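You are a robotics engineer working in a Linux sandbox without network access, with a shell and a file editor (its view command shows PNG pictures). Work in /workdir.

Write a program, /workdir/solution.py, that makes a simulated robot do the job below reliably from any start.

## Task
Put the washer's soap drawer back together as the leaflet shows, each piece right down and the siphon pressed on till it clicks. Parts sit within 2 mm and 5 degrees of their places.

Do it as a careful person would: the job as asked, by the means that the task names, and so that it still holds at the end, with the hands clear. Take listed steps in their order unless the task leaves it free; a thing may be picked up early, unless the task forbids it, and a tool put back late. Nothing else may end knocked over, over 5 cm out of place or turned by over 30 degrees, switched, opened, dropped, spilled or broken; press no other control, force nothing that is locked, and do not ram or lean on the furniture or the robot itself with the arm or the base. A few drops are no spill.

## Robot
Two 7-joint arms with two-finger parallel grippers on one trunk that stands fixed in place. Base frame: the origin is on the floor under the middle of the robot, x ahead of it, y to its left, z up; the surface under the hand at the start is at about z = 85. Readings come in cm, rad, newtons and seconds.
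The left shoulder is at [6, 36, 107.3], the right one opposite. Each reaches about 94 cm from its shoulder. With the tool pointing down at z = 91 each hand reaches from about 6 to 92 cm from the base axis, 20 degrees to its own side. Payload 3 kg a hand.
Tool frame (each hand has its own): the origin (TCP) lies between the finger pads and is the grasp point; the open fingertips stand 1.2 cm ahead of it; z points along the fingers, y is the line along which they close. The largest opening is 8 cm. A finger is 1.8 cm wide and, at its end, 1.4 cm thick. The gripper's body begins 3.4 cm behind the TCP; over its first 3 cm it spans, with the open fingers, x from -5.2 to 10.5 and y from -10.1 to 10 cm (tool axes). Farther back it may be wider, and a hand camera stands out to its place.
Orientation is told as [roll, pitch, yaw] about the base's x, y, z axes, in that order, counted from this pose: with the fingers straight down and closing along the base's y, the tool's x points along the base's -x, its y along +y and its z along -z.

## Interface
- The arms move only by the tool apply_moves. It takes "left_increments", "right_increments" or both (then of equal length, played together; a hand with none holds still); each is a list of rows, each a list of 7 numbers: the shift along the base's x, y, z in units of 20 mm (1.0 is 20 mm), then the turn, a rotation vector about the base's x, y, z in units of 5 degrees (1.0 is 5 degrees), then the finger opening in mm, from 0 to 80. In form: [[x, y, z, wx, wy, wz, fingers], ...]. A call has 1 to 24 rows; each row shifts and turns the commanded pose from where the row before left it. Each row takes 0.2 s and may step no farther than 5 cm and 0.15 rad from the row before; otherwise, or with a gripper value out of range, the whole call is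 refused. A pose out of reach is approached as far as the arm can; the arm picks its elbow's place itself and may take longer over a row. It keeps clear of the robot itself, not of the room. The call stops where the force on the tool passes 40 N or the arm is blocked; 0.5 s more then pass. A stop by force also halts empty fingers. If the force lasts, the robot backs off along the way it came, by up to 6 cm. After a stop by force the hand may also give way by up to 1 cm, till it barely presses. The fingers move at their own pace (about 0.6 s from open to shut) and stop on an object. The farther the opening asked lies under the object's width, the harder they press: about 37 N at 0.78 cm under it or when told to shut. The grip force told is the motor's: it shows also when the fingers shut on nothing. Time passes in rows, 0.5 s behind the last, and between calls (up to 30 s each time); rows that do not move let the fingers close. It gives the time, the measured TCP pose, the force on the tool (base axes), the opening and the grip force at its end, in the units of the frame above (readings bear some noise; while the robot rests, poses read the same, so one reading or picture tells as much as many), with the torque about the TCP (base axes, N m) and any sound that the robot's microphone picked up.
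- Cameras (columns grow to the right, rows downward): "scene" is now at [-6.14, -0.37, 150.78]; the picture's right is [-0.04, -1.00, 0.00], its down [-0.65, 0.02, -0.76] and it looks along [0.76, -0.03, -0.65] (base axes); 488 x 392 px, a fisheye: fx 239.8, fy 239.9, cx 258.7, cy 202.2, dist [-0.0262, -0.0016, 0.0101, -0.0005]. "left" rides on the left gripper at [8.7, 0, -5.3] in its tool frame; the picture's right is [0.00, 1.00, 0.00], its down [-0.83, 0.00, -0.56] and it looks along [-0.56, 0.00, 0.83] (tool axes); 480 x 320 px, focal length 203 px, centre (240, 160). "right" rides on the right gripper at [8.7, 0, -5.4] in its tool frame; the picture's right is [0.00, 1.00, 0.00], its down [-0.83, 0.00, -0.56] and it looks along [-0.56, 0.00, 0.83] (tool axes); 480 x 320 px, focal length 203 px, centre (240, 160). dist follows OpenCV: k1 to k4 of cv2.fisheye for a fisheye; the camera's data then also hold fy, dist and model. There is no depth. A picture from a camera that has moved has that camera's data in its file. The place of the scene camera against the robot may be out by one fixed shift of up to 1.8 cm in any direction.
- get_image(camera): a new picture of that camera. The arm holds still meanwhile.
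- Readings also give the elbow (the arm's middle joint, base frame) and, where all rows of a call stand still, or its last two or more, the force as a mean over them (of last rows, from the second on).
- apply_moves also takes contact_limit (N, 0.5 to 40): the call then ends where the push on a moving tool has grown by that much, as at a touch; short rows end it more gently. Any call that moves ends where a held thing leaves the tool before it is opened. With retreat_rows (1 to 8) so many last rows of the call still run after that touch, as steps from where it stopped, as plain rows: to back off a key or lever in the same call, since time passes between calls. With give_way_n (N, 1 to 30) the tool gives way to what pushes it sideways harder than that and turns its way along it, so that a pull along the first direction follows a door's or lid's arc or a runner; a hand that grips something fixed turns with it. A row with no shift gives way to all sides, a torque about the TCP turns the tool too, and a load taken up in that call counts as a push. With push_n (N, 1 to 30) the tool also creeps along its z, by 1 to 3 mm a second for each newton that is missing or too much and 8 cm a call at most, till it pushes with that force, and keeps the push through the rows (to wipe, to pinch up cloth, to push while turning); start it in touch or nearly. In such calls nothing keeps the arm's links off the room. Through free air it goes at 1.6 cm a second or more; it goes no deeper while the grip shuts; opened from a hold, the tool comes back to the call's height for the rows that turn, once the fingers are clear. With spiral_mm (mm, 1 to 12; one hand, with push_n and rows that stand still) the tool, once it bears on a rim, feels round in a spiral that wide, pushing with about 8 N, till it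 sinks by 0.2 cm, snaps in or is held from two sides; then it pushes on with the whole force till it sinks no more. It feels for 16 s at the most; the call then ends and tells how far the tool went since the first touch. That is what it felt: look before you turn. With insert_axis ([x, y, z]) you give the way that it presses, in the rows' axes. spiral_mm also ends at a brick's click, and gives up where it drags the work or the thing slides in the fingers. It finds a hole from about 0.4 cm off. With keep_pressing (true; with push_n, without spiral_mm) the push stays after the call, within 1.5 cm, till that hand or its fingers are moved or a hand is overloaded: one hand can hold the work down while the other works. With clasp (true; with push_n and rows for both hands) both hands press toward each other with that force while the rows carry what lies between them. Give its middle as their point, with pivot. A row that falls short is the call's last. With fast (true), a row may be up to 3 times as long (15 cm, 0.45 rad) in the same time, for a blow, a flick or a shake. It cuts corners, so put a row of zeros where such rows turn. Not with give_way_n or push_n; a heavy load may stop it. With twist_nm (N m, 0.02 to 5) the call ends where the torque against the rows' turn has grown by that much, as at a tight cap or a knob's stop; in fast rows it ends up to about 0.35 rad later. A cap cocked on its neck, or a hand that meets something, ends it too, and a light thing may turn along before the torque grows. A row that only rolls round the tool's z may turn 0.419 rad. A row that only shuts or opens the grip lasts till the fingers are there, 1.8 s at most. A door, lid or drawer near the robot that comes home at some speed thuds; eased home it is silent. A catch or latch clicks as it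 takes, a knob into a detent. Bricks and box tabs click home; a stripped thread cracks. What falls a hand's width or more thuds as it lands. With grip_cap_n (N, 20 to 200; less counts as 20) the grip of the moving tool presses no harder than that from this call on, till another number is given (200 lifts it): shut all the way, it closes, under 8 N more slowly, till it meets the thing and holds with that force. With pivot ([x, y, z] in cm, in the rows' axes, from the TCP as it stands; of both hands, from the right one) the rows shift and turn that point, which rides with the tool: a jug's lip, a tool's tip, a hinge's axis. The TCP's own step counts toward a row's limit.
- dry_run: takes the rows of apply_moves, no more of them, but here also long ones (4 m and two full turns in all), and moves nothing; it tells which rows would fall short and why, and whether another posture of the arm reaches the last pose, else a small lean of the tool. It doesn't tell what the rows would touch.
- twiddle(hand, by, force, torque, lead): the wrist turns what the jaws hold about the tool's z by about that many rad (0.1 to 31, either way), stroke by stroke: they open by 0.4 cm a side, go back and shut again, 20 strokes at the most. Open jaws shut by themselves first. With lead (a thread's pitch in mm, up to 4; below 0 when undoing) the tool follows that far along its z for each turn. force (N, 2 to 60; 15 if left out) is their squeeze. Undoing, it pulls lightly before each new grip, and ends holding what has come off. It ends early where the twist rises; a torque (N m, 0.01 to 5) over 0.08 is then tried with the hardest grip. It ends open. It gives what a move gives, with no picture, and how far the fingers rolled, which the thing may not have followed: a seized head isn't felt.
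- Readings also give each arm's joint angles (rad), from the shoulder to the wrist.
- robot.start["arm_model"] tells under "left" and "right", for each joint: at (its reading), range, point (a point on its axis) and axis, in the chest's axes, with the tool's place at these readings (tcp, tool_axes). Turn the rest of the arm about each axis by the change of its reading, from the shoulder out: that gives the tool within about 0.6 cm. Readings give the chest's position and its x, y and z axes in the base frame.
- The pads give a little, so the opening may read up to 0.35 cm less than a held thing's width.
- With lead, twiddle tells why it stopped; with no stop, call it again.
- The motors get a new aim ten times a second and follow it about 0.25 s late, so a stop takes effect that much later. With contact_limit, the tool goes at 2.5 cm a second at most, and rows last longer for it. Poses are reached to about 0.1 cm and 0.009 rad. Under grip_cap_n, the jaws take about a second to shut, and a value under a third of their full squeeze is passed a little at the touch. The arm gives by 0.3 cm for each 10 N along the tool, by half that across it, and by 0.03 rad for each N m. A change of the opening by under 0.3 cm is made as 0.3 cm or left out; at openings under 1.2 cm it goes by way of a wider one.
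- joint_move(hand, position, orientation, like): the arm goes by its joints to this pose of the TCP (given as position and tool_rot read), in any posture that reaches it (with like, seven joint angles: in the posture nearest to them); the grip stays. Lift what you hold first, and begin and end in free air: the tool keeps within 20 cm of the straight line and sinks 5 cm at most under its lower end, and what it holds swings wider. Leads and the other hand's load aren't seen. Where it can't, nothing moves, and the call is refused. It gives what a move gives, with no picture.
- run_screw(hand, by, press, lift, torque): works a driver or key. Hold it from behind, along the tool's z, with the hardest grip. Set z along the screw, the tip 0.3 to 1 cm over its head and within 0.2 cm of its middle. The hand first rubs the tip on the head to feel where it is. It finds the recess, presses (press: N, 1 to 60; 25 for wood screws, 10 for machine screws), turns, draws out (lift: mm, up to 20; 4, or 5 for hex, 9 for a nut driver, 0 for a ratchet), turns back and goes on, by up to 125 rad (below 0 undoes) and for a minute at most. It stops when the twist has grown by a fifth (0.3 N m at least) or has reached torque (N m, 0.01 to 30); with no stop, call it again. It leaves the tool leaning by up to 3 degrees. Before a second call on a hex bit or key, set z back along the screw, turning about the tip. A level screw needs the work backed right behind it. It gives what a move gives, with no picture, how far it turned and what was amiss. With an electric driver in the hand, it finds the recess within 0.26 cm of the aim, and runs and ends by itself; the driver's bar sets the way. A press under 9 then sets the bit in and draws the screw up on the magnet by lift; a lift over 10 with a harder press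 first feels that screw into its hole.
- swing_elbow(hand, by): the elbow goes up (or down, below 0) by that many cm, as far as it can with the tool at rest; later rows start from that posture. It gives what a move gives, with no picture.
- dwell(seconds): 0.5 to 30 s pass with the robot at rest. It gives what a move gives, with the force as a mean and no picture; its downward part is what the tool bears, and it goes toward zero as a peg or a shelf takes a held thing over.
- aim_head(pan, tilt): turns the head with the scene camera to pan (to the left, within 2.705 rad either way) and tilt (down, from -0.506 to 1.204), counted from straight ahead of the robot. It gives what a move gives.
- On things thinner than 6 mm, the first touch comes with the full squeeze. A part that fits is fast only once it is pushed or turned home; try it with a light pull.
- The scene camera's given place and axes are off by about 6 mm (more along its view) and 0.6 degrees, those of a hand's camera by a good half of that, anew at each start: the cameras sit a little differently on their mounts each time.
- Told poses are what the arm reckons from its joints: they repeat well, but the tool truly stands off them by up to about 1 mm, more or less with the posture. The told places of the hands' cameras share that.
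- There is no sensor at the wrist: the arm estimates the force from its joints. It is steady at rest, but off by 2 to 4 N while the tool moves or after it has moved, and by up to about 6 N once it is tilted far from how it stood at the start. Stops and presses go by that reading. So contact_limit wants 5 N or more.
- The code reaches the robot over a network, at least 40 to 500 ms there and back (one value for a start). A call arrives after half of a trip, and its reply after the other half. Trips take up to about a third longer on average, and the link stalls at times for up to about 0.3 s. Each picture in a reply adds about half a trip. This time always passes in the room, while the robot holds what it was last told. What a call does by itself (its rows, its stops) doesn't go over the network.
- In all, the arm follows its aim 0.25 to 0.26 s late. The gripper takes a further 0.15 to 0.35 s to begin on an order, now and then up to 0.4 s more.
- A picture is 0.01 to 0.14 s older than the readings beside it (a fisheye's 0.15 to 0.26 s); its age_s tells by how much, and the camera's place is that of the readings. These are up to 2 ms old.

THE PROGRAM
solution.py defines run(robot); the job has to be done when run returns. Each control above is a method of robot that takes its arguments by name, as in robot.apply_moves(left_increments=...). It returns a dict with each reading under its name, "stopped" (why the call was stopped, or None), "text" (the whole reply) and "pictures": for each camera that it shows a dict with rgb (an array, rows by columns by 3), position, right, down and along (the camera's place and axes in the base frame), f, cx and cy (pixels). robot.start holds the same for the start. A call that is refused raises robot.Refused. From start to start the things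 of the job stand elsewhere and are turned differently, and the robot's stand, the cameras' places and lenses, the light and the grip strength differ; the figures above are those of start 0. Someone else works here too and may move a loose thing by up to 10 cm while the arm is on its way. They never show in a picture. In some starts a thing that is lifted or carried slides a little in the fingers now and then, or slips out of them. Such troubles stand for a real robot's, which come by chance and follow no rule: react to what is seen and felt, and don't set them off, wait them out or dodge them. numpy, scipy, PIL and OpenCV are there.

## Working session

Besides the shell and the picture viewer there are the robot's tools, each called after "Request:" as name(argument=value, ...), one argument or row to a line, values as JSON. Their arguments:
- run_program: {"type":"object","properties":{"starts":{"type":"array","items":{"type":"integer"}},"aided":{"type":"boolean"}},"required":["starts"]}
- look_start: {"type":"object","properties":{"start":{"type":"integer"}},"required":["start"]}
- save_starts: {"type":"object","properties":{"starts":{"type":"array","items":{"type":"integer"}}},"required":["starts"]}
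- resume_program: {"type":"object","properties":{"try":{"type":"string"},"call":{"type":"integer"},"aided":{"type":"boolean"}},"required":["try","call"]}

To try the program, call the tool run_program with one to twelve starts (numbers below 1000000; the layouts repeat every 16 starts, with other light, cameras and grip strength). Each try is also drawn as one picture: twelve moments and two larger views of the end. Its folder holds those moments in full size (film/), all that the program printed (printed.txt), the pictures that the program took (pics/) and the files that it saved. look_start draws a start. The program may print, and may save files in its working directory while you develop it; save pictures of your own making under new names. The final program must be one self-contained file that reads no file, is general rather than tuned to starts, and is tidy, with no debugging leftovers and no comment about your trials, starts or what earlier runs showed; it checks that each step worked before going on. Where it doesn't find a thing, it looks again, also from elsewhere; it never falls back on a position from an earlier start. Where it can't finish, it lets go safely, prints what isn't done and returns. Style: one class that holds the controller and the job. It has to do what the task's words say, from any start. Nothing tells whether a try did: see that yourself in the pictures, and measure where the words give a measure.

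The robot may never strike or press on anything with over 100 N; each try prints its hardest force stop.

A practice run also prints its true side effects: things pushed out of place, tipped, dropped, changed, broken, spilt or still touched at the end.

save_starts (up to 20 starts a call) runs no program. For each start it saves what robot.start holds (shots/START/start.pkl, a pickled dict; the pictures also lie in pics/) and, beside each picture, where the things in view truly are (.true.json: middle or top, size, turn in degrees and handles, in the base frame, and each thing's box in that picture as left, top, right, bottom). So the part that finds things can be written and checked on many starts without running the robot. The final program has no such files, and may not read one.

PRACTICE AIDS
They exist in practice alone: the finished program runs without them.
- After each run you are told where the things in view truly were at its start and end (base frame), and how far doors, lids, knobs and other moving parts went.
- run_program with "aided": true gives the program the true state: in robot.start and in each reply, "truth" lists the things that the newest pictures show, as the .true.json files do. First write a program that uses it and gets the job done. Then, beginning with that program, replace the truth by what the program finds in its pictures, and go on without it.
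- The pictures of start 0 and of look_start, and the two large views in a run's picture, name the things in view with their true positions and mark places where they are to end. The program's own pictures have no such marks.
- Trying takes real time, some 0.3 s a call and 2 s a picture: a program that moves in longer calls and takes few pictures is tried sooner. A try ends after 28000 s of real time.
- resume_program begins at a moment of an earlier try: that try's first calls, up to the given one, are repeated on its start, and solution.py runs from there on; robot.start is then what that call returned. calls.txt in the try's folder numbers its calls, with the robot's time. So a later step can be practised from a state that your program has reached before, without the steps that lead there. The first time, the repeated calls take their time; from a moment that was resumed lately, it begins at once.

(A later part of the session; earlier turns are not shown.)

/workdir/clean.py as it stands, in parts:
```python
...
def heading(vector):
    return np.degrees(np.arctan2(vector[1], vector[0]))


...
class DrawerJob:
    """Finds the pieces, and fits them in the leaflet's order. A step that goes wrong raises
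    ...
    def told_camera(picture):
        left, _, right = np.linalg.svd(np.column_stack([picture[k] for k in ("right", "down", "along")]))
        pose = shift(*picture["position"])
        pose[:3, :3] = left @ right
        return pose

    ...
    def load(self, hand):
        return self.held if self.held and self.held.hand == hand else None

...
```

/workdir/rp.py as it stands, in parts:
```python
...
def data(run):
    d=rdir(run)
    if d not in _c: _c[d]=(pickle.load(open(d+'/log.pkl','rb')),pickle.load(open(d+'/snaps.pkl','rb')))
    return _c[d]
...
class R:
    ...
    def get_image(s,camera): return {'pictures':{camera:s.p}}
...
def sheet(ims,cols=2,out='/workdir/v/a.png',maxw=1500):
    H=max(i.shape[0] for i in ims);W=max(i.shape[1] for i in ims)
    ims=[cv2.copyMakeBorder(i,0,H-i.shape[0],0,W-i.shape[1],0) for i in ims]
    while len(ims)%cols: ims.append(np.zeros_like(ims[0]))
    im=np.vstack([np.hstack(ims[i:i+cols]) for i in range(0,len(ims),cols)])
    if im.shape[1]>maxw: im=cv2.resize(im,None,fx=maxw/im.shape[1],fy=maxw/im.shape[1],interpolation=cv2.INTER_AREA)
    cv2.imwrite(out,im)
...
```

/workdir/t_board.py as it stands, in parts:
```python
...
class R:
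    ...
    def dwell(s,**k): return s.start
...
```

```bash
cd /workdir && cat src/b_see.py
```

```text
class DrawerJob:
    """Finds the pieces, and fits them in the leaflet's order. A step that goes wrong raises
    RuntimeError, and the piece is then taken up again from wherever it is."""

    def __init__(self, robot):
        self.robot = robot
        self.state = robot.start
        self.aim = {hand: self.tool(hand) for hand in SIDES}
        self.opening = {hand: WIDE_OPEN for hand in SIDES}
        self.shoulder = {hand: np.add(robot.start["chest position"],
                                      robot.start["arm_model"][hand]["point"][0]) for hand in SIDES}
        self.lens = {hand: inverse(self.tool(hand)) @ self.told_camera(robot.start["pictures"][hand])
                     for hand in SIDES}
        self.mount_error = {hand: np.zeros(6) for hand in SIDES}
        self.gain = {}
        self.places = {}    # the poses of the things that lie about or sit in the drawer
        self.site = None    # the pose of the kit board's mat as the survey left it
        self.held = None    # the piece in a hand: its name, the hand, the grasp and the mishaps since
        self.last_seen = {}
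        self.failed = Counter()  # how often each hand, grasp or other move has been tried in vain
        self.misses = []    # the pieces that the fingers have missed since one was last moved
        self.doubted = []   # the pieces that a picture has missed in passing
        self.reserve = 1.0  # how much of the usual margin the plans keep
        self.clicked = False
        self.done = []

    # ------------------------------------------------------------------------ pictures

    @staticmethod
    def told_camera(picture):
        left, _, right = np.linalg.svd(np.column_stack([picture[k] for k in ("right", "down", "along")]))
        pose = shift(*picture["position"])
        pose[:3, :3] = left @ right
        return pose

    def take_view(self, camera):
        """A new picture, with all that is needed to project into it."""
        picture = self.robot.get_image(camera=camera)["pictures"][camera]
        hands = [hand_boxes(self.tool(hand), self.gap(hand)) if hand != camera
                 else placed(self.tool(hand), fingers(self.gap(hand))) for hand in SIDES]
        view = Record(camera=camera, picture=picture, told=self.told_camera(picture),
                      error=np.zeros(6), hands=joined(hands))
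        self.classify(view)
        return view

    def classify(self, view):
        """Marks how well each pixel matches each colour."""
        view.rgb = view.picture["rgb"].astype(np.float32) * self.gain.get(view.camera, np.float32(1))
        red, green, blue = cv2.split(cv2.GaussianBlur(view.rgb, (0, 0), 0.7) + 3)
        red, blue = red / green, blue / green
        neutral = ramp(blue, 0.8, 0.88) * ramp(blue, 1.26, 1.16)
        pale = neutral * ramp(red, 0.75, 0.81) * ramp(red, 1.2, 1.1)
        mossy = neutral * ramp(red, 0.85, 0.78) * ramp(red, 0.45, 0.55)
        view.match = {"blue": ramp(blue, 1.13, 1.3) * ramp(red / blue, 0.72, 0.6),
                      "green": mossy * ramp(green, 12, 24) * ramp(green, 150, 125),
                      "white": np.maximum(pale * ramp(green, 45, 65), neutral * ramp(green, 140, 170)),
                      "grey": pale * ramp(green, 30, 45) * ramp(green - 90 * ramp(blue / red, 1.17, 1.28), 130, 100)}

    def balance_colours(self, views):
        """Takes the camera's colour cast and brightness out, going by the mat."""
        spots = carry(self.places["mat"], list(product(np.arange(-8.5, 9), np.arange(-27, 28), [0])))
        samples = []
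        for view in views:
            pixels, inside = self.project(view, spots)
            column, row = pixels[inside].round().astype(int).T
            samples.append(view.picture["rgb"][row, column][view.match["green"][row, column] > 0.5])
        samples = np.vstack(samples) + 0.5
        if len(samples) > 50:
            tint = np.median(samples / samples[:, 1:2], axis=0)
            level = np.clip(80 / np.median(samples[:, 1]), 0.75, 1.35)
            self.gain[views[0].camera] = np.float32(level * np.array([0.69, 1, 1]) / tint)
        for view in views:
            self.classify(view)

    def camera_pose(self, view):
        return view.told @ twist(self.mount_error.get(view.camera, 0) + view.error)

    def project(self, view, points):
        """The pixels of points, and which of them lie in the picture."""
        picture = view.picture
        local = carry(inverse(self.camera_pose(view)), points)
        flat = local[:, :2] / np.maximum(local[:, 2:], 0.1)
        if picture.get("model") == "fisheye":
            angle = np.arctan(np.linalg.norm(flat, axis=1, keepdims=True))
            flat = unit(flat) * angle * np.polyval([*picture["dist"][::-1], 1], angle ** 2)
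        pixels = flat * [picture["f"], picture.get("fy", picture["f"])] + [picture["cx"], picture["cy"]] - 0.5
        size = np.array(picture["rgb"].shape[1::-1])
        return pixels, (local[:, 2] > 2) & (pixels > 3).all(1) & (pixels < size - 4).all(1)

    def beside_board(self, boxes):
        """Boxes of the workplace, which stay where they are if the kit board is dragged."""
        return placed(self.places["mat"] if self.site is None else self.site, boxes)

    def things(self, without=(), colour=None):
        """The boxes of the things whose places are known, or of those of one colour."""
        return joined(placed(pose, MODELS[name].boxes) for name, pose in self.places.items()
                      if name != "mat" and name not in without and colour in (None, MODELS[name].colour))

    def hidden(self, view, name, points):
        """Which points the view cannot tell about: covered, or with a like colour behind them."""
        eye = self.camera_pose(view)[:3, 3]
        covers, backdrop = [view.hands, self.things([name])], [self.things([name], MODELS[name].colour)]
        if "mat" in self.places:
            covers += [placed(self.places["mat"], HOLDERS), self.beside_board(LEAFLET)]
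            if MODELS[name].colour == "white":
                backdrop.append(self.beside_board(LEAFLET))
        return in_the_way(joined(covers), eye, points) | in_the_way(joined(backdrop), eye, points, beyond=True)

    def outline(self, view, name, pose):
        """The points of a thing's outline and marks that the view shows, their outward
        directions, and their kinds: 0 for an edge, 1 or -1 for a light or a dark line."""
        thing = MODELS[name]
        eye = carry(inverse(pose), self.camera_pose(view)[:3, 3])
        facing = np.einsum("nkj,nj->nk", thing.normals, thing.points - eye) < 0
        keep = facing[:, 0] != facing[:, 1]
        points = thing.points[keep]
        outward = unit(np.cross(points - eye, thing.along[keep]))
        outward *= np.sign((outward * thing.normals[keep].sum(1)).sum(1))[:, None]
        keep = thing.inner[keep] | ~pierces(thing.hulls, eye, points + 0.12 * outward)
        points, outward, kinds = points[keep], outward[keep], np.zeros(keep.sum())
        if thing.marks:
            spots, along, signs = thing.marks
            keep = ~in_the_way(thing.boxes, eye, spots + 0.1 * Z)
            points, kinds = np.vstack([points, spots[keep]]), np.r_[kinds, signs[keep]]
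            outward = np.vstack([outward, unit(np.cross(spots - eye, along))[keep]])
        points, outward = carry(pose, points), outward @ pose[:3, :3].T
        keep = self.project(view, points)[1]
        points, outward, kinds = points[keep], outward[keep], kinds[keep]
        both_sides = np.vstack([points + 0.15 * outward, points - 0.2 * outward])
        hidden = self.hidden(view, name, both_sides).reshape(2, -1).any(0)
        return points[~hidden], outward[~hidden], kinds[~hidden]

    def trace(self, view, name, pose, reach):
        """Looks for the real edge within reach pixels across each point of the outline."""
        points, outward, kinds = self.outline(view, name, pose)
        if not len(points):
            return None
        pixels = self.project(view, points)[0]
        eye = self.camera_pose(view)[:3, 3]
        along = unit(self.project(view, points + 0.02 * unit(np.cross(points - eye, outward)))[0] - pixels)
        across = along[:, ::-1] * [1, -1]
        across *= np.sign(((self.project(view, points + 0.02 * outward)[0] - pixels) * across).sum(1))[:, None]
        steps = np.arange(-reach - 3, reach + 3.1, 0.5)
        grid = pixels[:, None] + steps[:, None] * across[:, None]

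        def sample(image):
            return sum(cv2.remap(image, (grid + k * along[:, None]).astype(np.float32), None,
                                 cv2.INTER_LINEAR, borderMode=cv2.BORDER_REPLICATE) for k in (-1, 0, 1)) / 3

        colours, match = sample(view.rgb), sample(view.match[MODELS[name].colour])
        slope = 2 * gaussian_filter1d(colours, 1.2, axis=1, order=1)
        ridge = -4 * kinds[:, None] * gaussian_filter1d(colours.mean(2), 2.0, axis=1, order=2)
        edge = (kinds == 0)[:, None]
        if MODELS[name].colour == "blue":
            step = slope @ [0.6, 0.4, -1.0]
        else:
            step = np.linalg.norm(slope, axis=2) / np.sqrt(3)
        strength = np.where(edge, step, 2 * ridge)
        inside = np.maximum(np.roll(match, 3, axis=1), np.roll(match, 5, axis=1))
        outside = np.minimum(np.roll(match, -4, axis=1), np.roll(match, -6, axis=1))
        likely = np.where(edge, (0.05 + inside) * (1.25 - outside), 1.0)
        peak = (strength >= np.roll(strength, 1, axis=1)) & (strength > np.roll(strength, -1, axis=1))
        worth = np.where(peak & (abs(steps) <= reach) & (strength > 2.5),
                         np.sqrt(abs(strength)) * likely * np.exp(-0.5 * (steps / reach) ** 2), 0)
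        rows, best = np.arange(len(points)), np.clip(worth.argmax(1), 1, len(steps) - 2)
        before, at, after = (strength[rows, best + k] for k in (-1, 0, 1))
        offset = steps[best] + 0.25 * (before - after) / np.minimum(before - 2 * at + after, -1e-6)
        found = worth[rows, best] > 0.3
        return Record(points=carry(inverse(pose), points[found]), across=across[found], edge=edge[found, 0],
                      pixels=(pixels + offset[:, None] * across)[found], offset=offset[found],
                      likely=np.minimum(likely[rows, best][found], 1), strength=at[found], expected=len(points))

    def agreement(self, name, pose, views, outline_wanted=0):
        """The share of a thing's outline that the views bear out, counting at least so many points."""
        traces = [trace for trace in (self.trace(view, name, pose, 3) for view in views) if trace]
        hits = sum((np.exp(-0.5 * (trace.offset / 0.8) ** 2) * ramp(trace.likely, 0.05, 0.4)
                    * ramp(trace.strength, 2.5, 6.5)).sum() for trace in traces)
        return hits / max(sum(trace.expected for trace in traces) + 5, outline_wanted)

    @staticmethod
    def guess(name, pose, spreads, frame=None):
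        """A pose to be refined, and how far it may be off along and about the frame's axes."""
        if frame is None:
            frame = shift(*carry(pose, MODELS[name].middle))
        return Record(name=name, pose=pose, frame=frame, spreads=np.array(spreads, float))

    def refine(self, guesses, views, reaches=(8, 5, 3, 2), view_play=0.0, calibrate=False):
        """Fits things to the edges in the views, by robust least squares, and returns their poses.

        view_play: how far each view after the first may be out. calibrate: fit the mounts, too."""
        count, cameras = len(guesses), sorted({view.camera for view in views})
        spreads = [guess.spreads for guess in guesses]
        spreads += [np.repeat([1, 0.015], 3) * max(view_play * (k > 0 or calibrate), 1e-4)
                    for k in range(len(views))]
        spreads += [np.repeat([0.3, 0.006], 3) * (1 if calibrate else 1e-4) for _ in cameras]
        blocks = len(spreads)
        spreads = np.r_[np.concatenate(spreads), np.full(count * len(views), 0.3)]
        values = np.zeros(len(spreads))
        if calibrate:
            values[6 * (count + len(views)):6 * blocks] = np.concatenate([self.mount_error[c] for c in cameras])

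        def apply():
            sixes = values[:6 * blocks].reshape(-1, 6)
            for view, error in zip(views, sixes[count:]):
                view.error = error.copy()
            if calibrate:
                self.mount_error.update(zip(cameras, sixes[count + len(views):].copy()))
            return [guess.frame @ twist(six) @ inverse(guess.frame) @ guess.pose
                    for guess, six in zip(guesses, sixes)]

        poses = apply()
        for reach in reaches:
            traces = {(g, v): self.trace(views[v], guesses[g].name, poses[g], reach)
                      for g, v in product(range(count), range(len(views)))}
            for scale in (reach / 2.5, reach / 4, reach / 5):
                normal, pull = np.diag(spreads ** -2), values / spreads ** 2
                for (g, v), trace in traces.items():
                    if not trace or not len(trace.points):
                        continue
                    view, swell = views[v], 6 * blocks + g * len(views) + v
                    camera, points = self.camera_pose(view), carry(poses[g], trace.points)
                    miss = ((self.project(view, points)[0] - trace.pixels) * trace.across).sum(1)
                    miss += values[swell] * trace.edge
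                    local = carry(inverse(camera), points)
                    slope = np.column_stack([trace.across, -(trace.across * local[:, :2]).sum(1) / local[:, 2]])
                    slope *= view.picture["f"] / local[:, 2:]
                    to_frame = inverse(guesses[g].frame)
                    own = slope @ (to_frame @ camera)[:3, :3].T
                    by_camera = -np.hstack([slope, np.cross(local, slope)])
                    jacobian = np.zeros((len(miss), len(values)))
                    jacobian[:, 6 * g:6 * g + 6] = np.hstack(
                        [own, np.cross(carry(to_frame, points) - values[6 * g:6 * g + 3], own)])
                    for block in (count + v, count + len(views) + cameras.index(view.camera)):
                        jacobian[:, 6 * block:6 * block + 6] = by_camera
                    jacobian[:, swell] = trace.edge
                    weight = (0.3 + 0.7 * trace.likely) / (1 + (miss / scale) ** 2) ** 2 / max(scale, 0.6) ** 2
                    normal += jacobian.T @ (jacobian * weight[:, None])
                    pull += jacobian.T @ (weight * miss)
                values -= np.linalg.solve(normal, pull)
                poses = apply()
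        return poses

    def matches(self, name, views, spots):
        """For each view, how well each spot has a thing's colour; nan where the view cannot tell."""
        matches = np.full((len(views), len(spots)), np.nan, np.float32)
        motley = joined(self.beside_board(boxes) for boxes in (LEAFLET, OFF_TABLE) if "mat" in self.places)
        for match, view in zip(matches, views):
            pixels, shown = self.project(view, spots)
            shown[shown] = ~(self.hidden(view, name, spots[shown])
                             | in_the_way(motley, view.told[:3, 3], spots[shown], beyond=True))
            column, row = pixels[shown].round().astype(int).T
            match[shown] = view.match[MODELS[name].colour][row, column]
        return matches

    @staticmethod
    def template(name, pose, height, cell):
        """A filter that answers to a thing's cross section with free space round it."""
        thing = MODELS[name]
        size = int(np.linalg.norm(carry(pose, thing.corners)[:, :2], axis=1).max() / cell) + 5
        inner = np.zeros((2 * size + 1,) * 2, np.uint8)
        for frame, half in zip(*placed(pose, thing.boxes)):
            ends = carry(frame, np.array(list(product((-1, 1), repeat=3))) * half)
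            if name == "shell" or ends[:, 2].min() - 0.3 < height < ends[:, 2].max() + 0.3:
                cv2.fillConvexPoly(inner, cv2.convexHull(np.int32((ends[:, 1::-1] / cell + size) * 16)), 1, shift=4)
        outer = cv2.dilate(inner, np.ones((7, 7))) - inner
        return np.float32(inner / inner.sum() - outer / outer.sum())

    def candidates(self, name, views, middle, extent, floors, yaws, count):
        """Rough poses of a thing: so many for each way that it can lie on each of the floors."""
        thing, cell, poses = MODELS[name], 0.4, []
        xs, ys = (np.arange(at - far, at + far, cell) for at, far in zip(middle, extent))
        for (rest, height), floor in product(thing.rests, floors):
            lying = shift(*-carry(rest, thing.middle)[:2], -carry(rest, thing.corners)[:, 2].min()) @ rest
            spots = np.stack(np.meshgrid(xs, ys, [floor + height], indexing="ij"), -1).reshape(-1, 3)
            space = np.nan_to_num(np.fmin.reduce(self.matches(name, views, spots)) - 0.4).reshape(len(xs), len(ys))
            found, distinct = [], []
            for yaw in yaws:
                score = cv2.filter2D(space, -1, self.template(name, turn(z=yaw) @ lying, height, cell),
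                                     borderType=cv2.BORDER_CONSTANT)
                for _ in range(2):
                    i, j = np.unravel_index(score.argmax(), score.shape)
                    found.append((score[i, j], shift(xs[i], ys[j], floor) @ turn(z=yaw) @ lying))
                    score[max(i - 8, 0):i + 9, max(j - 8, 0):j + 9] = -1
            for score, pose in sorted(found, key=lambda entry: -entry[0]):
                if score > 0.2 and len(distinct) < count and all(
                        min(self.mismatch(name, pose, alike) for alike in (other, half_turned(other, thing.middle))) > 2
                        for other in distinct):
                    distinct.append(pose)
            poses += distinct
        return poses

    def tumbled(self, name, views, middle, count=12):
        """Rough poses of a piece that may lean any way: those that best fill what has its colour."""
        thing, cell, shape = MODELS[name], 0.4, np.array([90, 90, 36])
        corner = np.r_[middle[:2] - cell * shape[:2] / 2, TABLE_HEIGHT - 2 * cell]
        spots = corner + cell * np.indices(shape).reshape(3, -1).T
        votes = np.nansum(self.matches(name, views, spots) - 0.6, axis=0) / len(views)
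        space = np.where(spots[:, 2] > TABLE_HEIGHT - cell, votes, -0.4).reshape(shape)
        centres = np.argsort(-gaussian_filter(np.maximum(space, 0), 2.0), axis=None)[:1200]
        centres = np.column_stack(np.unravel_index(centres, shape))
        padded = np.pad(gaussian_filter(space, 0.6), 24, constant_values=-0.2)
        strides = np.array(padded.strides) // padded.itemsize
        rim = (thing.points - thing.middle)[::len(thing.points) // 50]
        probes = np.vstack([rim - 0.3 * unit(rim), rim + 0.9 * unit(rim)])
        weights, found, poses = np.repeat([1.0, -0.7], len(rim)), [], []
        for rotation in Rotation.random(3000, random_state=0):
            offsets = np.rint(rotation.apply(probes) / cell).astype(int) @ strides
            scores = padded.take(((centres + 24) @ strides)[:, None] + offsets) @ weights
            found.append((scores.max(), corner + cell * centres[scores.argmax()], rotation))
        for _, centre, rotation in sorted(found, key=lambda entry: -entry[0]):
            pose = twist([*centre, *rotation.as_rotvec()]) @ shift(*-thing.middle)
            if len(poses) < count and all(self.mismatch(name, pose, other) > 2 for other in poses):
                poses.append(pose)
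        return poses

    @staticmethod
    def mismatch(name, pose, other):
        """How far the corners of a thing lie apart between two poses, at the most."""
        thing = MODELS[name]
        corners = np.outer([0, 6.8], Z) if name == "siphon" else thing.corners
        spins = (0, 180) if name in ("gate", "divider") else (0,)
        return min(np.linalg.norm(carry(pose @ turn(z=spin), corners) - carry(other, corners), axis=1).max()
                   for spin in spins)

    def best_fit(self, name, poses, views, spreads, frame=None, reaches=(9, 6, 4, 3, 2), outline_wanted=0):
        """Refines each of the poses, and returns the best with its agreement. That is less for a
        loose piece that would be sunk in the table or hang in the air."""
        best = None, 0.0
        for pose in poses:
            pose, = self.refine([self.guess(name, pose, spreads, frame)], views, reaches)
            agreement = self.agreement(name, pose, views, outline_wanted)
            if name in ORDER and not self.held:
                boxes, supports = placed(pose, MODELS[name].boxes), joined([self.ground(), self.things([name])])
                agreement -= 0.3 * max(-clearance(boxes, self.ground()) - 0.25, clearance(boxes, supports) - 0.4, 0)
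            best = max(best, (pose, agreement), key=lambda entry: entry[1])
        return best
```

```bash
cd /workdir && python3 - <<'E'
from rp import *
ims=[]
for f in ('364_right','365_left','417_right','418_left'):
    im=cv2.imread(f'runs/021_start110/pics/{f}.png'); im=cv2.resize(im,None,fx=1.6,fy=1.6,interpolation=cv2.INTER_CUBIC); cv2.putText(im,f,(4,14),0,.5,(0,255,255),1); ims.append(im)
sheet(ims,2,maxw=1600)
log,snaps=data((22,110))
print([t for t in log[293][2].get('truth',[]) if 'front' in t['name']] or pickle.loads(snaps[max(snaps)])[3]['front'])
E
sed -n '360,420p' runs/021_start110/calls.txt | tr '\n' ';' | cut -c1-1500
```

```text
[{'name': 'drawer front', 'centre': [70.5, 5.2, 96.7], 'size': [2.3, 13.6, 7.0], 'yaw': -90.0, 'tilt': 1, 'foot_top_z': [93.1, 100.2]}]
360 653.0 s apply_moves;361 654.7 s apply_moves;362 655.8 s apply_moves;363 657.0 s apply_moves;364 657.2 s dry_run;365 662.6 s apply_moves;366 663.6 s apply_moves;367 663.9 s dry_run;368 664.9 s apply_moves;369 665.1 s dry_run;370 670.5 s apply_moves;371 671.6 s apply_moves;372 671.7 s get_image;373 671.9 s get_image;374 673.6 s dry_run;375 674.1 s apply_moves;376 674.3 s dry_run;377 679.8 s apply_moves;378 680.8 s apply_moves;379 682.9 s apply_moves;380 683.0 s dry_run;381 684.4 s apply_moves;382 684.5 s get_image;383 684.8 s dry_run;384 689.6 s apply_moves;385 689.8 s get_image;386 690.0 s dry_run;387 695.4 s apply_moves;388 696.7 s apply_moves;389 696.8 s get_image;390 697.1 s dry_run;391 702.5 s apply_moves;392 707.9 s apply_moves;393 710.4 s apply_moves;394 710.5 s get_image;395 729.9 s dry_run;396 733.3 s apply_moves;397 733.4 s get_image;398 733.6 s dry_run;399 738.5 s apply_moves;400 738.6 s get_image;401 738.8 s dry_run;402 744.2 s apply_moves;403 745.5 s apply_moves;404 745.6 s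 get_image;405 745.9 s dry_run;406 751.3 s apply_moves;407 756.7 s apply_moves;408 759.1 s apply_moves;409 759.2 s get_image;410 779.0 s dry_run;411 782.4 s apply_moves;412 782.5 s get_image;413 782.8 s dry_run;414 787.6 s apply_moves;415 787.8 s get_image;416 788.0 s dry_run;417 793.5 s apply_moves;418 794.7 s apply_moves;419 794.8 s get_image;420 795.1 s dry_run;
```

View /workdir/v/a.png

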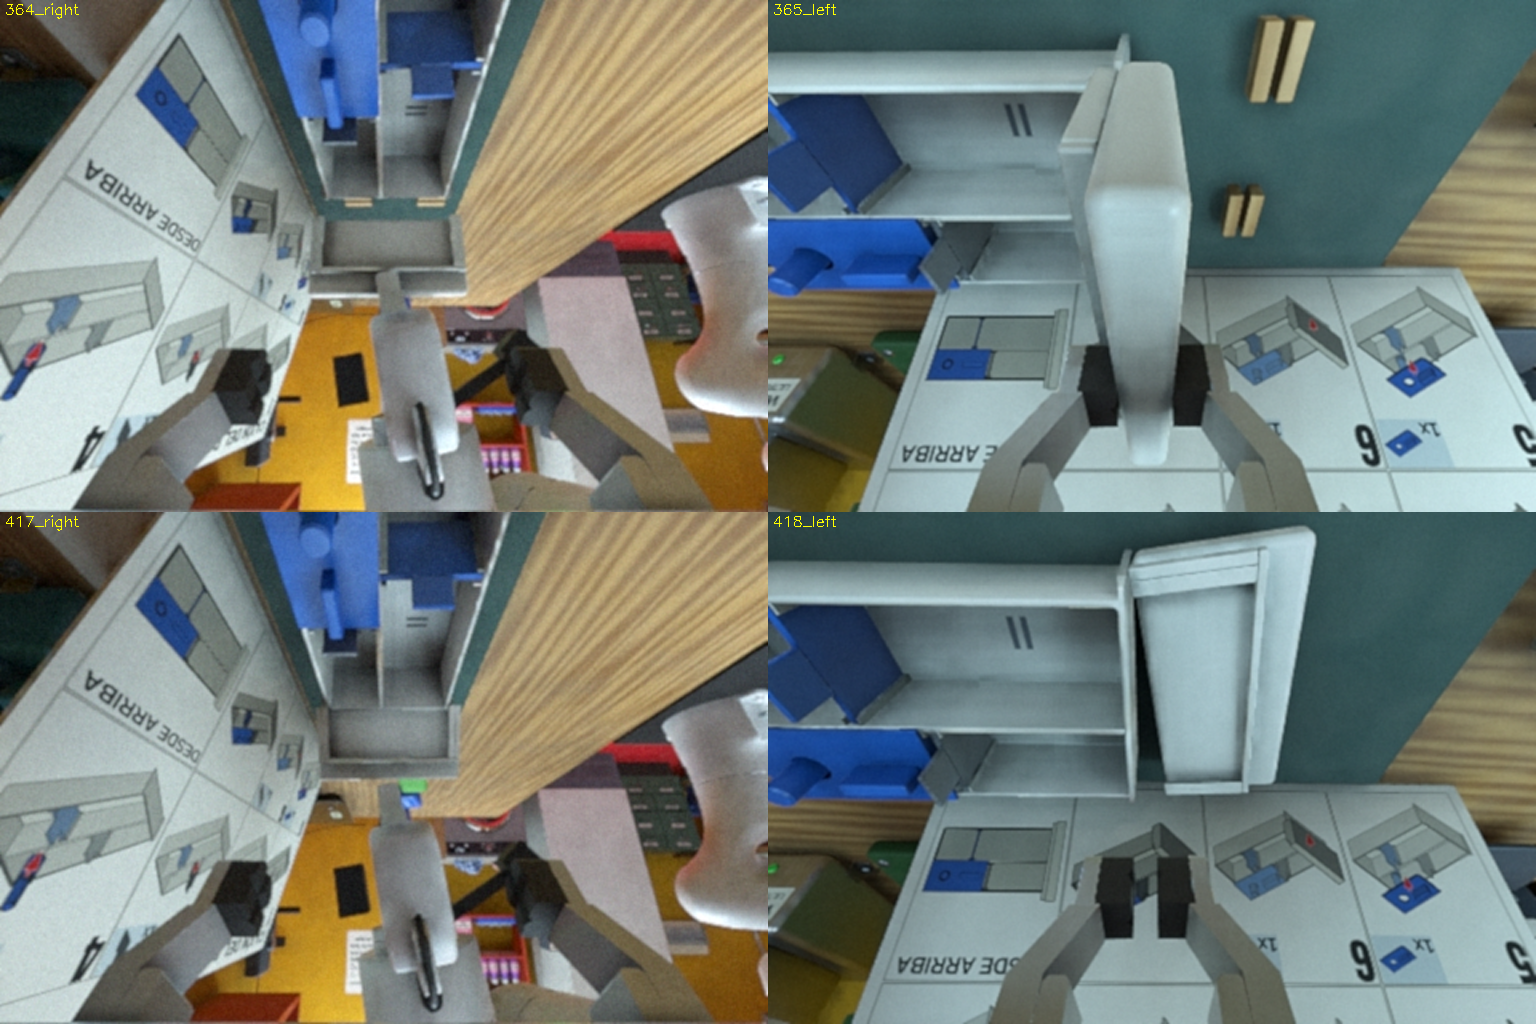

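```bash
cd /workdir && for s in 021_start110 021_start111 021_start73202 021_start901232 020_start107; do echo $s $(grep -c . runs/$s/calls.txt) $(cat runs/$s/printed.txt | tr '\n' ' ' | cut -c1-250); awk '/get_image/{ if ($1-p>45) print "  gap from picture call", p, "to", $1; p=$1 }' runs/$s/calls.txt; done; head -3 runs/021_start110/calls.txt; sed -n '314,330p' runs/021_start110/calls.txt | tr '\n' ';'; sed -n 120,175p src/dev.py
```

```text
021_start110 426 Setback: the cover has slipped out of the fingers. Setback: the front has not gone home. Setback: the front is not to be made out between the fingers. Setback: the front has slipped out of the fingers. Setback: there is no way to take the front. Setb
  gap from picture call 322 to 372
021_start111 504 Setback: the front has not gone home. The drawer is back together.
  gap from picture call 430 to 480
021_start73202 364 Setback: the front has not gone home. The drawer is back together.
  gap from picture call 290 to 340
021_start901232 493 Setback: not where it was: siphon. Setback: the cover has not gone home. Setback: the cover has slipped out of the fingers. Setback: the front has not gone home. The drawer is back together.
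  gap from picture call 257 to 323
  gap from picture call 415 to 469
020_start107 377 Setback: the front has not gone home. The drawer is back together.
  gap from picture call 300 to 350
1 1.2 s apply_moves
2 3.2 s apply_moves
3 4.4 s apply_moves
314 586.1 s apply_moves;315 591.5 s apply_moves;316 597.0 s apply_moves;317 598.6 s apply_moves;318 598.8 s dry_run;319 604.3 s apply_moves;320 605.3 s apply_moves;321 605.4 s get_image;322 605.6 s get_image;323 607.1 s apply_moves;324 608.1 s apply_moves;325 610.0 s apply_moves;326 611.0 s apply_moves;327 612.0 s apply_moves;328 613.7 s apply_moves;329 614.7 s apply_moves;330 615.8 s apply_moves;            self.play(hand, [self.aim[hand]] * 3)
            self.set_fingers(hand, 0.0)
            self.play(hand, [self.aim[hand]] * 3)
        super().move(hand, goal, step)

    def search(self, name):
        print(f"#{self.robot.n} t={self.state['time']:.0f} SEARCH {name}")
        super().search(name)


def run(robot):
    import builtins
    rec = Recorder(robot)
    t0 = time.process_time()
    out, told = open("dev.txt", "w"), []

    def both(*a, **k):
        builtins.print(*a, file=out, flush=True)
        line = " ".join(map(str, a))
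        if not line.startswith(("#", " ")) and line not in told:
            told.append(line)
            builtins.print(f"[{rec.n}]", line[:110] if "Traceback" not in line else line)
    globals()["print"] = both
    try:
        if RESUME:
            import base64
            rec.start, (cam, state, readings, rec.truth), rec.n = pickle.loads(base64.b64decode(RESUME))
            rec.log += rec.log[:1] * rec.n
            job = Dev(rec)
            vars(job).update(state, state=readings, failed=Counter(), survey=lambda *a: None, site=state.get("site", state["places"]["mat"]))
            job.run()
        else:
            Dev(rec).run()
    except Exception:
        print(traceback.format_exc())
    print("cpu", round(time.process_time() - t0), "calls", rec.n, "pictures", sum(l[0] == "get_image" for l in rec.log))
    if True:
        pickle.dump(rec.snaps, open("snaps.pkl", "wb"))
        slim = [(n, k, dict(o, pictures={c: dict(p, rgb=None) for c, p in (o.get("pictures") or {}).items()})) for n, k, o in rec.log]
        pickle.dump(slim, open("log.pkl", "wb"))
```

```bash
cd /workdir && cat > probe1.py <<'E'
import numpy as np
np.set_printoptions(precision=2,suppress=True)
def run(robot):
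    st=robot.dwell(seconds=0.5)
    hand='left' if st['left_finger_gap']<2 else 'right'
    def truth(tag,st):
        o=robot.get_image(camera=hand)
        t={x['name']:x for x in o['truth']}
        f,s=t['drawer front'],t['soap drawer shell']
        print(tag,'rel',np.subtract(f['centre'],s['centre']),'yaw',f['yaw'],s['yaw'],'tilt',f['tilt'],'f-tool',np.subtract(f['centre'],st[hand+'_position']),'rot',np.degrees(st[hand+'_tool_rot']),'F',st[hand+'_force'],'T',st[hand+'_torque'],'gap',st[hand+'_finger_gap'],f['size'])
    def mv(d,n,**k):
        return robot.apply_moves(**{hand+'_increments':[[d[0]/2/n,d[1]/2/n,d[2]/2/n,0,0,0,0]]*n},**k)
    print(hand,st[hand+'_position'],st[hand+'_grip_force'])
    truth('start',st)
    st=mv((0,0,-3),10,contact_limit=8); truth('touch %s'%bool(st['stopped']),st)
    st=mv((0,0,.6),2); truth('up',st)
    st=mv((0,0,-3),10,contact_limit=8); truth('touch %s'%bool(st['stopped']),st)
    st=mv((0,0,.6),2); truth('up',st)
E
cp probe1.py solution.py; for s in 021_start111:430 021_start73202:290 021_start901232:415 020_start107:300; do sed -n "${s#*:},+6p" runs/${s%:*}/calls.txt | tr '\n' ';'; echo; done
```

```text
430 961.7 s get_image;431 963.6 s apply_moves;432 964.9 s apply_moves;433 967.0 s apply_moves;434 968.3 s apply_moves;435 969.7 s apply_moves;436 971.5 s apply_moves;
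290 500.9 s get_image;291 502.3 s apply_moves;292 503.3 s apply_moves;293 504.9 s apply_moves;294 505.9 s apply_moves;295 506.8 s apply_moves;296 508.4 s apply_moves;
415 772.1 s get_image;416 773.4 s apply_moves;417 774.4 s apply_moves;418 776.1 s apply_moves;419 777.2 s apply_moves;420 778.2 s apply_moves;421 779.8 s apply_moves;
300 629.6 s get_image;301 631.4 s apply_moves;302 632.6 s apply_moves;303 634.6 s apply_moves;304 636.0 s apply_moves;305 637.3 s apply_moves;306 639.1 s apply_moves;
```

Request:
resume_program(
  try="021_start110",
  call=324,
  aided=true,
)

```text
start 110: the program ran to its end; ended at 616 s after 10 calls; force stops 0; side effects: sd front is still touched; picture: runs/023_start110/film.png
truly, at the start (base frame, cm): liquid gate middle [65.3, 11.5, 89.4], turned -90.0 degrees; drawer divider middle [73.8, 11.5, 89.4], turned -90.0 degrees; softener cover middle [62.9, -24.4, 87.3], turned -111.0 degrees; drawer front middle [63.7, 18.2, 89.6], turned 115.0 degrees; softener siphon middle [79.3, -26.2, 87.0], turned 3.0 degrees; laundry brush middle [66.0, 33.0, 87.1], turned -80.0 degrees; laundry soap bar middle [66.0, 50.0, 86.7], turned -75.0 degrees; leaflet middle [86.7, 10.0, 99.7], turned -90.0 degrees
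truly, at the end (base frame, cm): liquid gate middle [68.2, -8.7, 89.8], turned -89.0 degrees; drawer divider middle [73.5, -5.2, 89.8], turned -89.0 degrees; softener cover middle [73.6, -10.3, 91.7], turned -90.0 degrees; drawer front middle [70.5, 5.2, 95.1], turned -89.0 degrees; softener siphon middle [73.6, -12.4, 90.1], turned 165.0 degrees; soap drawer shell middle [70.6, -5.2, 88.6], turned -90.0 degrees; drawer kit board middle [70.5, -4.0, 86.2], turned -90.0 degrees; leaflet middle [86.7, 10.0, 99.7], turned -90.0 degrees; sealer arm middle [95.4, 12.4, 102.1], turned to -28.0 degrees (shut -28.0, open 0.0); laundry brush middle [66.0, 33.0, 87.1], turned -80.0 degrees
truly, parts that move: button press lever turns from 0 (shut) to 45 (open) degrees: -0 at the start, -0 to -0 on the way, -0 at the end; press ram slides from 0 (shut) to 52 (open) mm: -0 at the start, -0 to -0 on the way, -0 at the end; print key slides from 0 (shut) to 3 (open) mm: -0 at the start, -0 to -0 on the way, -0 at the end; ultrasonic timer turns from 0 (shut) to 270 (open) degrees: 0 at the start, 0 to 0 on the way, 0 at the end; sealer arm turns from -28 (shut) to 0 (open) degrees: -28 at the start, -28 to -28 on the way, -28 at the end
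left [70.46, 5.62, 98.61] 30.0
start rel [-0.1 10.4  6.8] yaw -89.0 -90.0 tilt 0 f-tool [ 0.04 -0.42 -3.21] rot [-0.74 -9.97  1.49] F [-2.3, -1.1, 0.2] T [0.12, -0.14, 0.18] gap 1.55 [2.3, 13.6, 7.0]
touch True rel [-0.1 10.4  6. ] yaw -89.0 -90.0 tilt 0 f-tool [ 0.04 -0.4  -3.18] rot [-0.74 -9.97  1.49] F [-1.4, -2.6, 1.1] T [0.12, -0.11, 0.15] gap 1.55 [2.3, 13.6, 7.0]
up rel [-0.1 10.4  6.6] yaw -89.0 -90.0 tilt 0 f-tool [ 0.09 -0.44 -3.18] rot [-0.74 -9.97  1.49] F [-1.6, -1.8, -1.4] T [0.08, -0.28, -0.03] gap 1.55 [2.3, 13.6, 7.0]
touch True rel [ 0.  10.4  6. ] yaw -89.0 -90.0 tilt 0 f-tool [ 0.09 -0.44 -3.19] rot [-0.74 -9.97  1.49] F [-0.5, -1.4, 0.3] T [0.15, -0.1, 0.36] gap 1.55 [2.3, 13.6, 7.0]
up rel [-0.1 10.4  6.6] yaw -89.0 -90.0 tilt 0 f-tool [ 0.1  -0.41 -3.14] rot [-0.74 -9.97  1.49] F [-0.7, -0.9, -1.8] T [-0.07, -0.25, -0.05] gap 1.55 [2.3, 13.6, 7.0]
```

```bash
cd /workdir && python3 - <<'E'
from rp import *
import json,os
def cam(f):
    j=json.load(open(f)); return DrawerJob.told_camera(j)
for s in ('021_start110','021_start111','021_start73202','021_start901232','020_start107'):
    fs=sorted(glob.glob(f'runs/{s}/pics/*.json'),key=lambda f:int(os.path.basename(f).split('_')[0]))
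    ns=[int(os.path.basename(f).split('_')[0]) for f in fs]
    gaps=[i for i in range(1,len(ns)) if ns[i]-ns[i-1]>45]
    i=gaps[-1]; print(s)
    for f in fs[i-4:i+6]:
        if 'left' in f:
            c=cam(f); print('  ',os.path.basename(f),c[:3,3],'closing yaw %.2f roll %.2f'%(heading(c[:3,0])%180-90,np.degrees(c[2,0])))
E
grep -h -A8 'INSERT front' runs/022_*/dev.txt | grep 'hold change' | cut -c1-150
```

```text
021_start110
   347_left.json [ 72.51  22.18 103.21] closing yaw 25.39 roll 0.15
   365_left.json [ 61.05   5.71 103.69] closing yaw 0.40 roll -0.22
   418_left.json [ 60.95   5.61 103.66] closing yaw 1.30 roll -0.43
   428_left.json [ 54.07   5.38 107.17] closing yaw -0.16 roll -0.20
   431_left.json [ 70.41  21.88 107.1 ] closing yaw 89.97 roll -0.00
   435_left.json [ 79.92   0.21 110.76] closing yaw -30.20 roll 0.24
   440_left.json [ 62.4   -8.85 107.2 ] closing yaw 59.82 roll 0.15
021_start111
   459_left.json [ 55.41  19.98 101.  ] closing yaw 2.80 roll 0.24
   478_left.json [ 55.44  10.37 102.55] closing yaw 0.76 roll -0.04
   531_left.json [ 55.42  10.57 102.57] closing yaw -0.62 roll 1.05
   544_left.json [ 51.5   -0.28 105.84] closing yaw -0.15 roll 0.09
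   547_left.json [ 65.55  13.55 105.89] closing yaw 89.88 roll -0.21
   551_left.json [ 73.24  -5.02 108.96] closing yaw -29.76 roll 0.29
021_start73202
   313_left.json [ 64.46  23.87 103.26] closing yaw 34.27 roll 0.24
   330_left.json [ 61.02  15.62 103.58] closing yaw 0.37 roll -0.05
   383_left.json [ 61.16  15.45 103.64] closing yaw 0.73 roll 1.05
   397_left.json [ 56.57   4.9  105.53] closing yaw -0.33 roll 0.14
   400_left.json [ 70.41  18.86 105.53] closing yaw 89.89 roll -0.03
   404_left.json [ 78.39   0.55 108.61] closing yaw -29.94 roll 0.11
021_start901232
   459_left.json [ 46.03   5.4  103.74] closing yaw -0.21 roll 0.29
   462_left.json [ 46.25   5.47 103.12] closing yaw -1.11 roll 0.32
   518_left.json [ 46.13   5.47 104.36] closing yaw -0.92 roll 0.15
   532_left.json [ 41.6   -5.46 105.57] closing yaw -0.01 roll 0.35
   535_left.json [ 55.57   8.41 105.61] closing yaw 89.98 roll 0.10
   539_left.json [ 63.33 -10.01 108.6 ] closing yaw -30.04 roll 0.11
020_start107
   319_left.json [ 51.15  19.08 103.48] closing yaw 17.81 roll 0.61
   342_left.json [ 50.75  10.52 103.93] closing yaw 0.58 roll 0.31
   395_left.json [ 50.79  10.83 104.13] closing yaw -1.33 roll -0.57
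   398_left.json [ 50.45  10.49 102.81] closing yaw 0.56 roll 0.45
   412_left.json [ 46.38  -0.28 105.7 ] closing yaw -0.08 roll 0.05
   415_left.json [ 60.19  13.53 105.74] closing yaw -89.90 roll -0.11
   hold change [-0.09  0.05 -0.05] [-0.56 -0.29  0.4 ] | front [70.65  5.26 96.51] yaw -89.8 tilt 0.7 | err [ 0.15  0.06 -0.19] yaw -90.0 tilt 1 age 0
   hold change [-0.21  0.05 -0.03] [ 0.9  -0.28  0.1 ] | front [65.13 15.31 96.51] yaw -89.3 tilt 0.9 | err [-0.07  0.01 -0.09] yaw -90.0 tilt 0 age 0
   hold change [ 0.03  0.06 -0.01] [ 0.71 -0.24 -0.24] | front [70.41 15.38 96.53] yaw -89.4 tilt 0.7 | err [ 0.11  0.08 -0.17] yaw -89.0 tilt 1 age 0
   hold change [ 0.02 -0.05  0.07] [-0.39  0.02 -0.48] | front [65.32  5.27 96.52] yaw -89.1 tilt 0.8 | err [ 0.02 -0.03 -0.08] yaw -90.0 tilt 1 age 0
   hold change [ 0.13 -0.09 -0.06] [-0.42 -0.31 -0.37] | front [55.51  4.86 96.65] yaw -89.5 tilt 0.6 | err [ 0.01 -0.14 -0.05] yaw -90.0 tilt 1 age 0
```

```bash
cd /workdir && python3 - <<'E'
from rp import *
ims=[]
for s,f in [(600010,x) for x in ('214_right','239_right','259_left','260_right','278_left','279_right')]+[(777772,x) for x in ('343_right','361_left','362_right','380_left','381_right','392_left')]:
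    im=cv2.imread(f'runs/021_start{s}/pics/{f}.png'); cv2.putText(im,f,(4,14),0,.5,(0,255,255),1); ims.append(im)
sheet(ims,3,maxw=1600)
E
```

```text
(no output)
```

View /workdir/v/a.png

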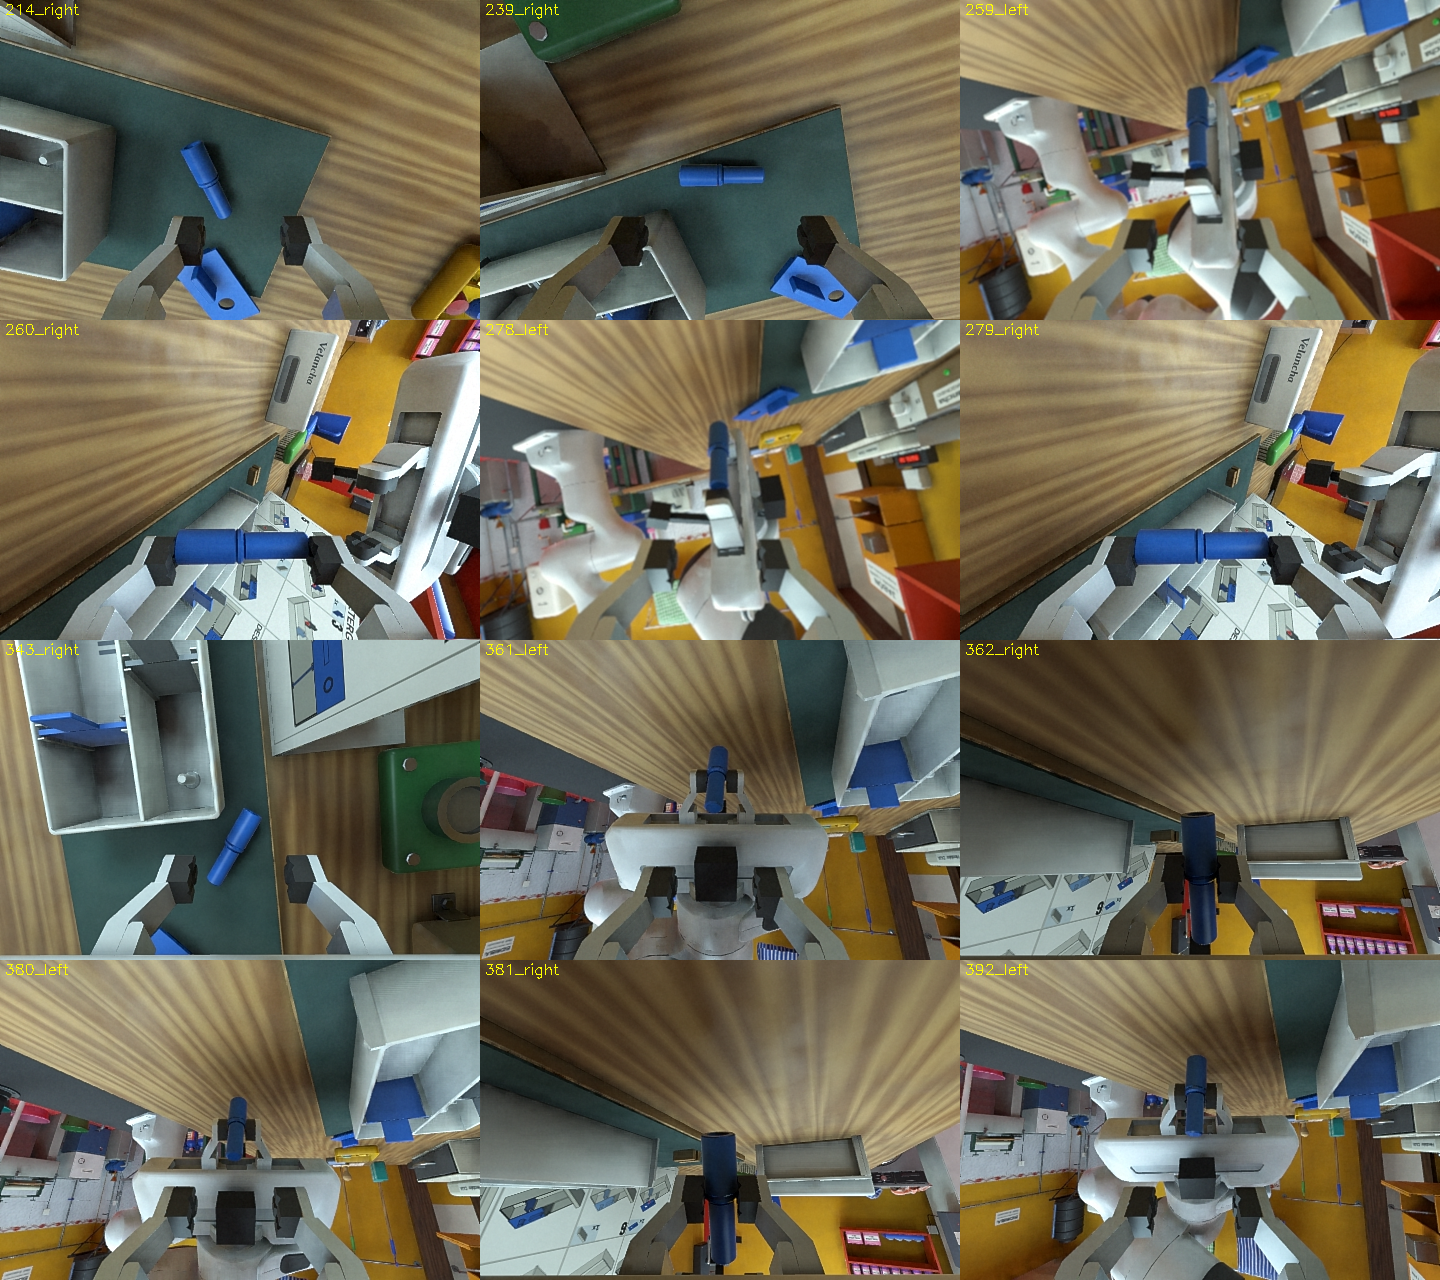

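```bash
cd /workdir && python3 - <<'E'
L=open('runs/021_start777772/calls.txt').read().split('\n')
g=[i for i,l in enumerate(L) if 'get_image' in l]
import glob,os
fs=sorted(int(os.path.basename(f).split('_')[0]) for f in glob.glob('runs/021_start777772/pics/*.png'))
fs=[f for f in fs if f]
print(len(fs),len(g))
i=g[fs.index(362)]
print('\n'.join(L[i-1:i+12]))
E
cat > solution.py <<'E'
import numpy as np
def run(robot):
    print(robot.start['text'][:900])
    for h in ('left','right'): robot.get_image(camera=h)
    robot.get_image(camera='scene')
E
```

```text
71 71
318 676.9 s get_image
319 677.3 s get_image
320 680.5 s apply_moves
321 682.7 s apply_moves
322 686.2 s apply_moves
323 687.8 s apply_moves
324 689.8 s apply_moves
325 690.6 s dry_run
326 691.9 s apply_moves
327 697.5 s apply_moves
328 700.7 s apply_moves
329 701.1 s dry_run
330 702.3 s apply_moves
```

Request:
resume_program(
  try="021_start777772",
  call=322,
  aided=true,
)

```text
start 777772: the program ran to its end; ended at 688 s after 3 calls; force stops 0; side effects: sd siphon is still touched; picture: runs/024_start777772/film.png
truly, at the start (base frame, cm): liquid gate middle [60.3, 11.5, 89.4], turned -90.0 degrees; drawer divider middle [68.8, 11.5, 89.4], turned -90.0 degrees; softener cover middle [62.2, -30.1, 87.3], turned 41.0 degrees; drawer front middle [65.4, 8.4, 89.6], turned -94.0 degrees; softener siphon middle [71.5, -18.6, 87.0], turned -130.0 degrees; button press lever middle [89.3, -20.1, 114.2], turned to -0.0 degrees (shut 0.0, open 45.0); soap drawer shell middle [65.5, -5.2, 88.6], turned -90.0 degrees; press ram middle [90.0, -17.0, 99.8], slid to -0.0 (shut 0.0, open 5.2); drawer kit board middle [65.5, -4.0, 86.2], turned -90.0 degrees; leaflet middle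 [81.7, 10.0, 99.7], turned -90.0 degrees; laundry brush middle [61.0, 33.0, 87.1], turned -80.0 degrees; ultrasonic timer middle [85.7, -41.5, 89.6], turned to 0.0 degrees (shut 0.0, open 270.0); button blank middle [61.0, -53.0, 85.9], turned -90.0 degrees; belt buckle middle [65.5, -54.0, 85.7], turned -90.0 degrees; button blank middle [61.0, -57.0, 85.9], turned -90.0 degrees; button tray middle [63.0, -57.0, 86.2], turned -90.0 degrees
truly, at the end (base frame, cm): liquid gate middle [53.1, -12.5, 85.1], turned 100.0 degrees; drawer divider middle [67.2, -5.0, 89.8], turned -96.0 degrees; softener cover middle [62.2, -30.1, 87.3], turned 41.0 degrees; drawer front middle [45.5, 17.9, 88.5], turned -94.0 degrees; softener siphon middle [48.2, -3.6, 89.2], turned -82.0 degrees; soap drawer shell middle [64.3, -4.7, 88.6], turned -96.0 degrees; drawer kit board middle [65.5, -4.0, 86.2], turned -90.0 degrees; leaflet middle [81.7, 10.0, 99.7], turned -90.0 degrees; laundry brush middle [61.0, 33.0, 87.1], turned -80.0 degrees; press ram middle [90.0, -17.0, 99.8], slid to -0.0 (shut 0.0, open 5.2)
truly, parts that move: button press lever turns from 0 (shut) to 45 (open) degrees: -0 at the start, -0 to -0 on the way, -0 at the end; press ram slides from 0 (shut) to 52 (open) mm: -0 at the start, -0 to -0 on the way, -0 at the end; ultrasonic timer turns from 0 (shut) to 270 (open) degrees: 0 at the start, 0 to 0 on the way, 0 at the end; laundry scale tare button slides from 0 (shut) to 2 (open) mm: -0 at the start, -0 to -0 on the way, -0 at the end
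time: 686.2
left_position: [51.53, 3.26, 93.29]
left_tool_rot: [0.005, -1.105, -1.999]
left_force: [-2.4, -2.4, -1.9]
left_torque: [-0.18, 0.09, 0.55]
left_finger_gap: 3.19
left_grip_force: 0.1
left_joint angles: [-0.283, 0.461, 0.67, 2.122, 0.998, 1.056, -2.351]
left_elbow: [26.52, 36.58, 132.69]
right_position: [48.4, -3.31, 90.95]
right_tool_rot: [-0.003, -0.653, 1.125]
right_force: [0.6, 0.4, -0.3]
right_torque: [0.06, 0.12, -0.24]
right_finger_gap: 1.28
right_grip_force: 42.2
right_joint angles: [0.302, 0.185, 0.436, 2.384, 1.665, 0.169, -2.032]
right_elbow: [17.5, -28.8, 136.99]
left joints allow a turn about the tool's z of: [2.443, -4.363]
chest position: [0.02, -0.01, 107.28]
chest axes: [[1.0, 0.0, 0.0], [0.0, 1.0, 0.0], [0.0, 0.0, 1.0]]
head pan, tilt: [0.0, 0.721]
```

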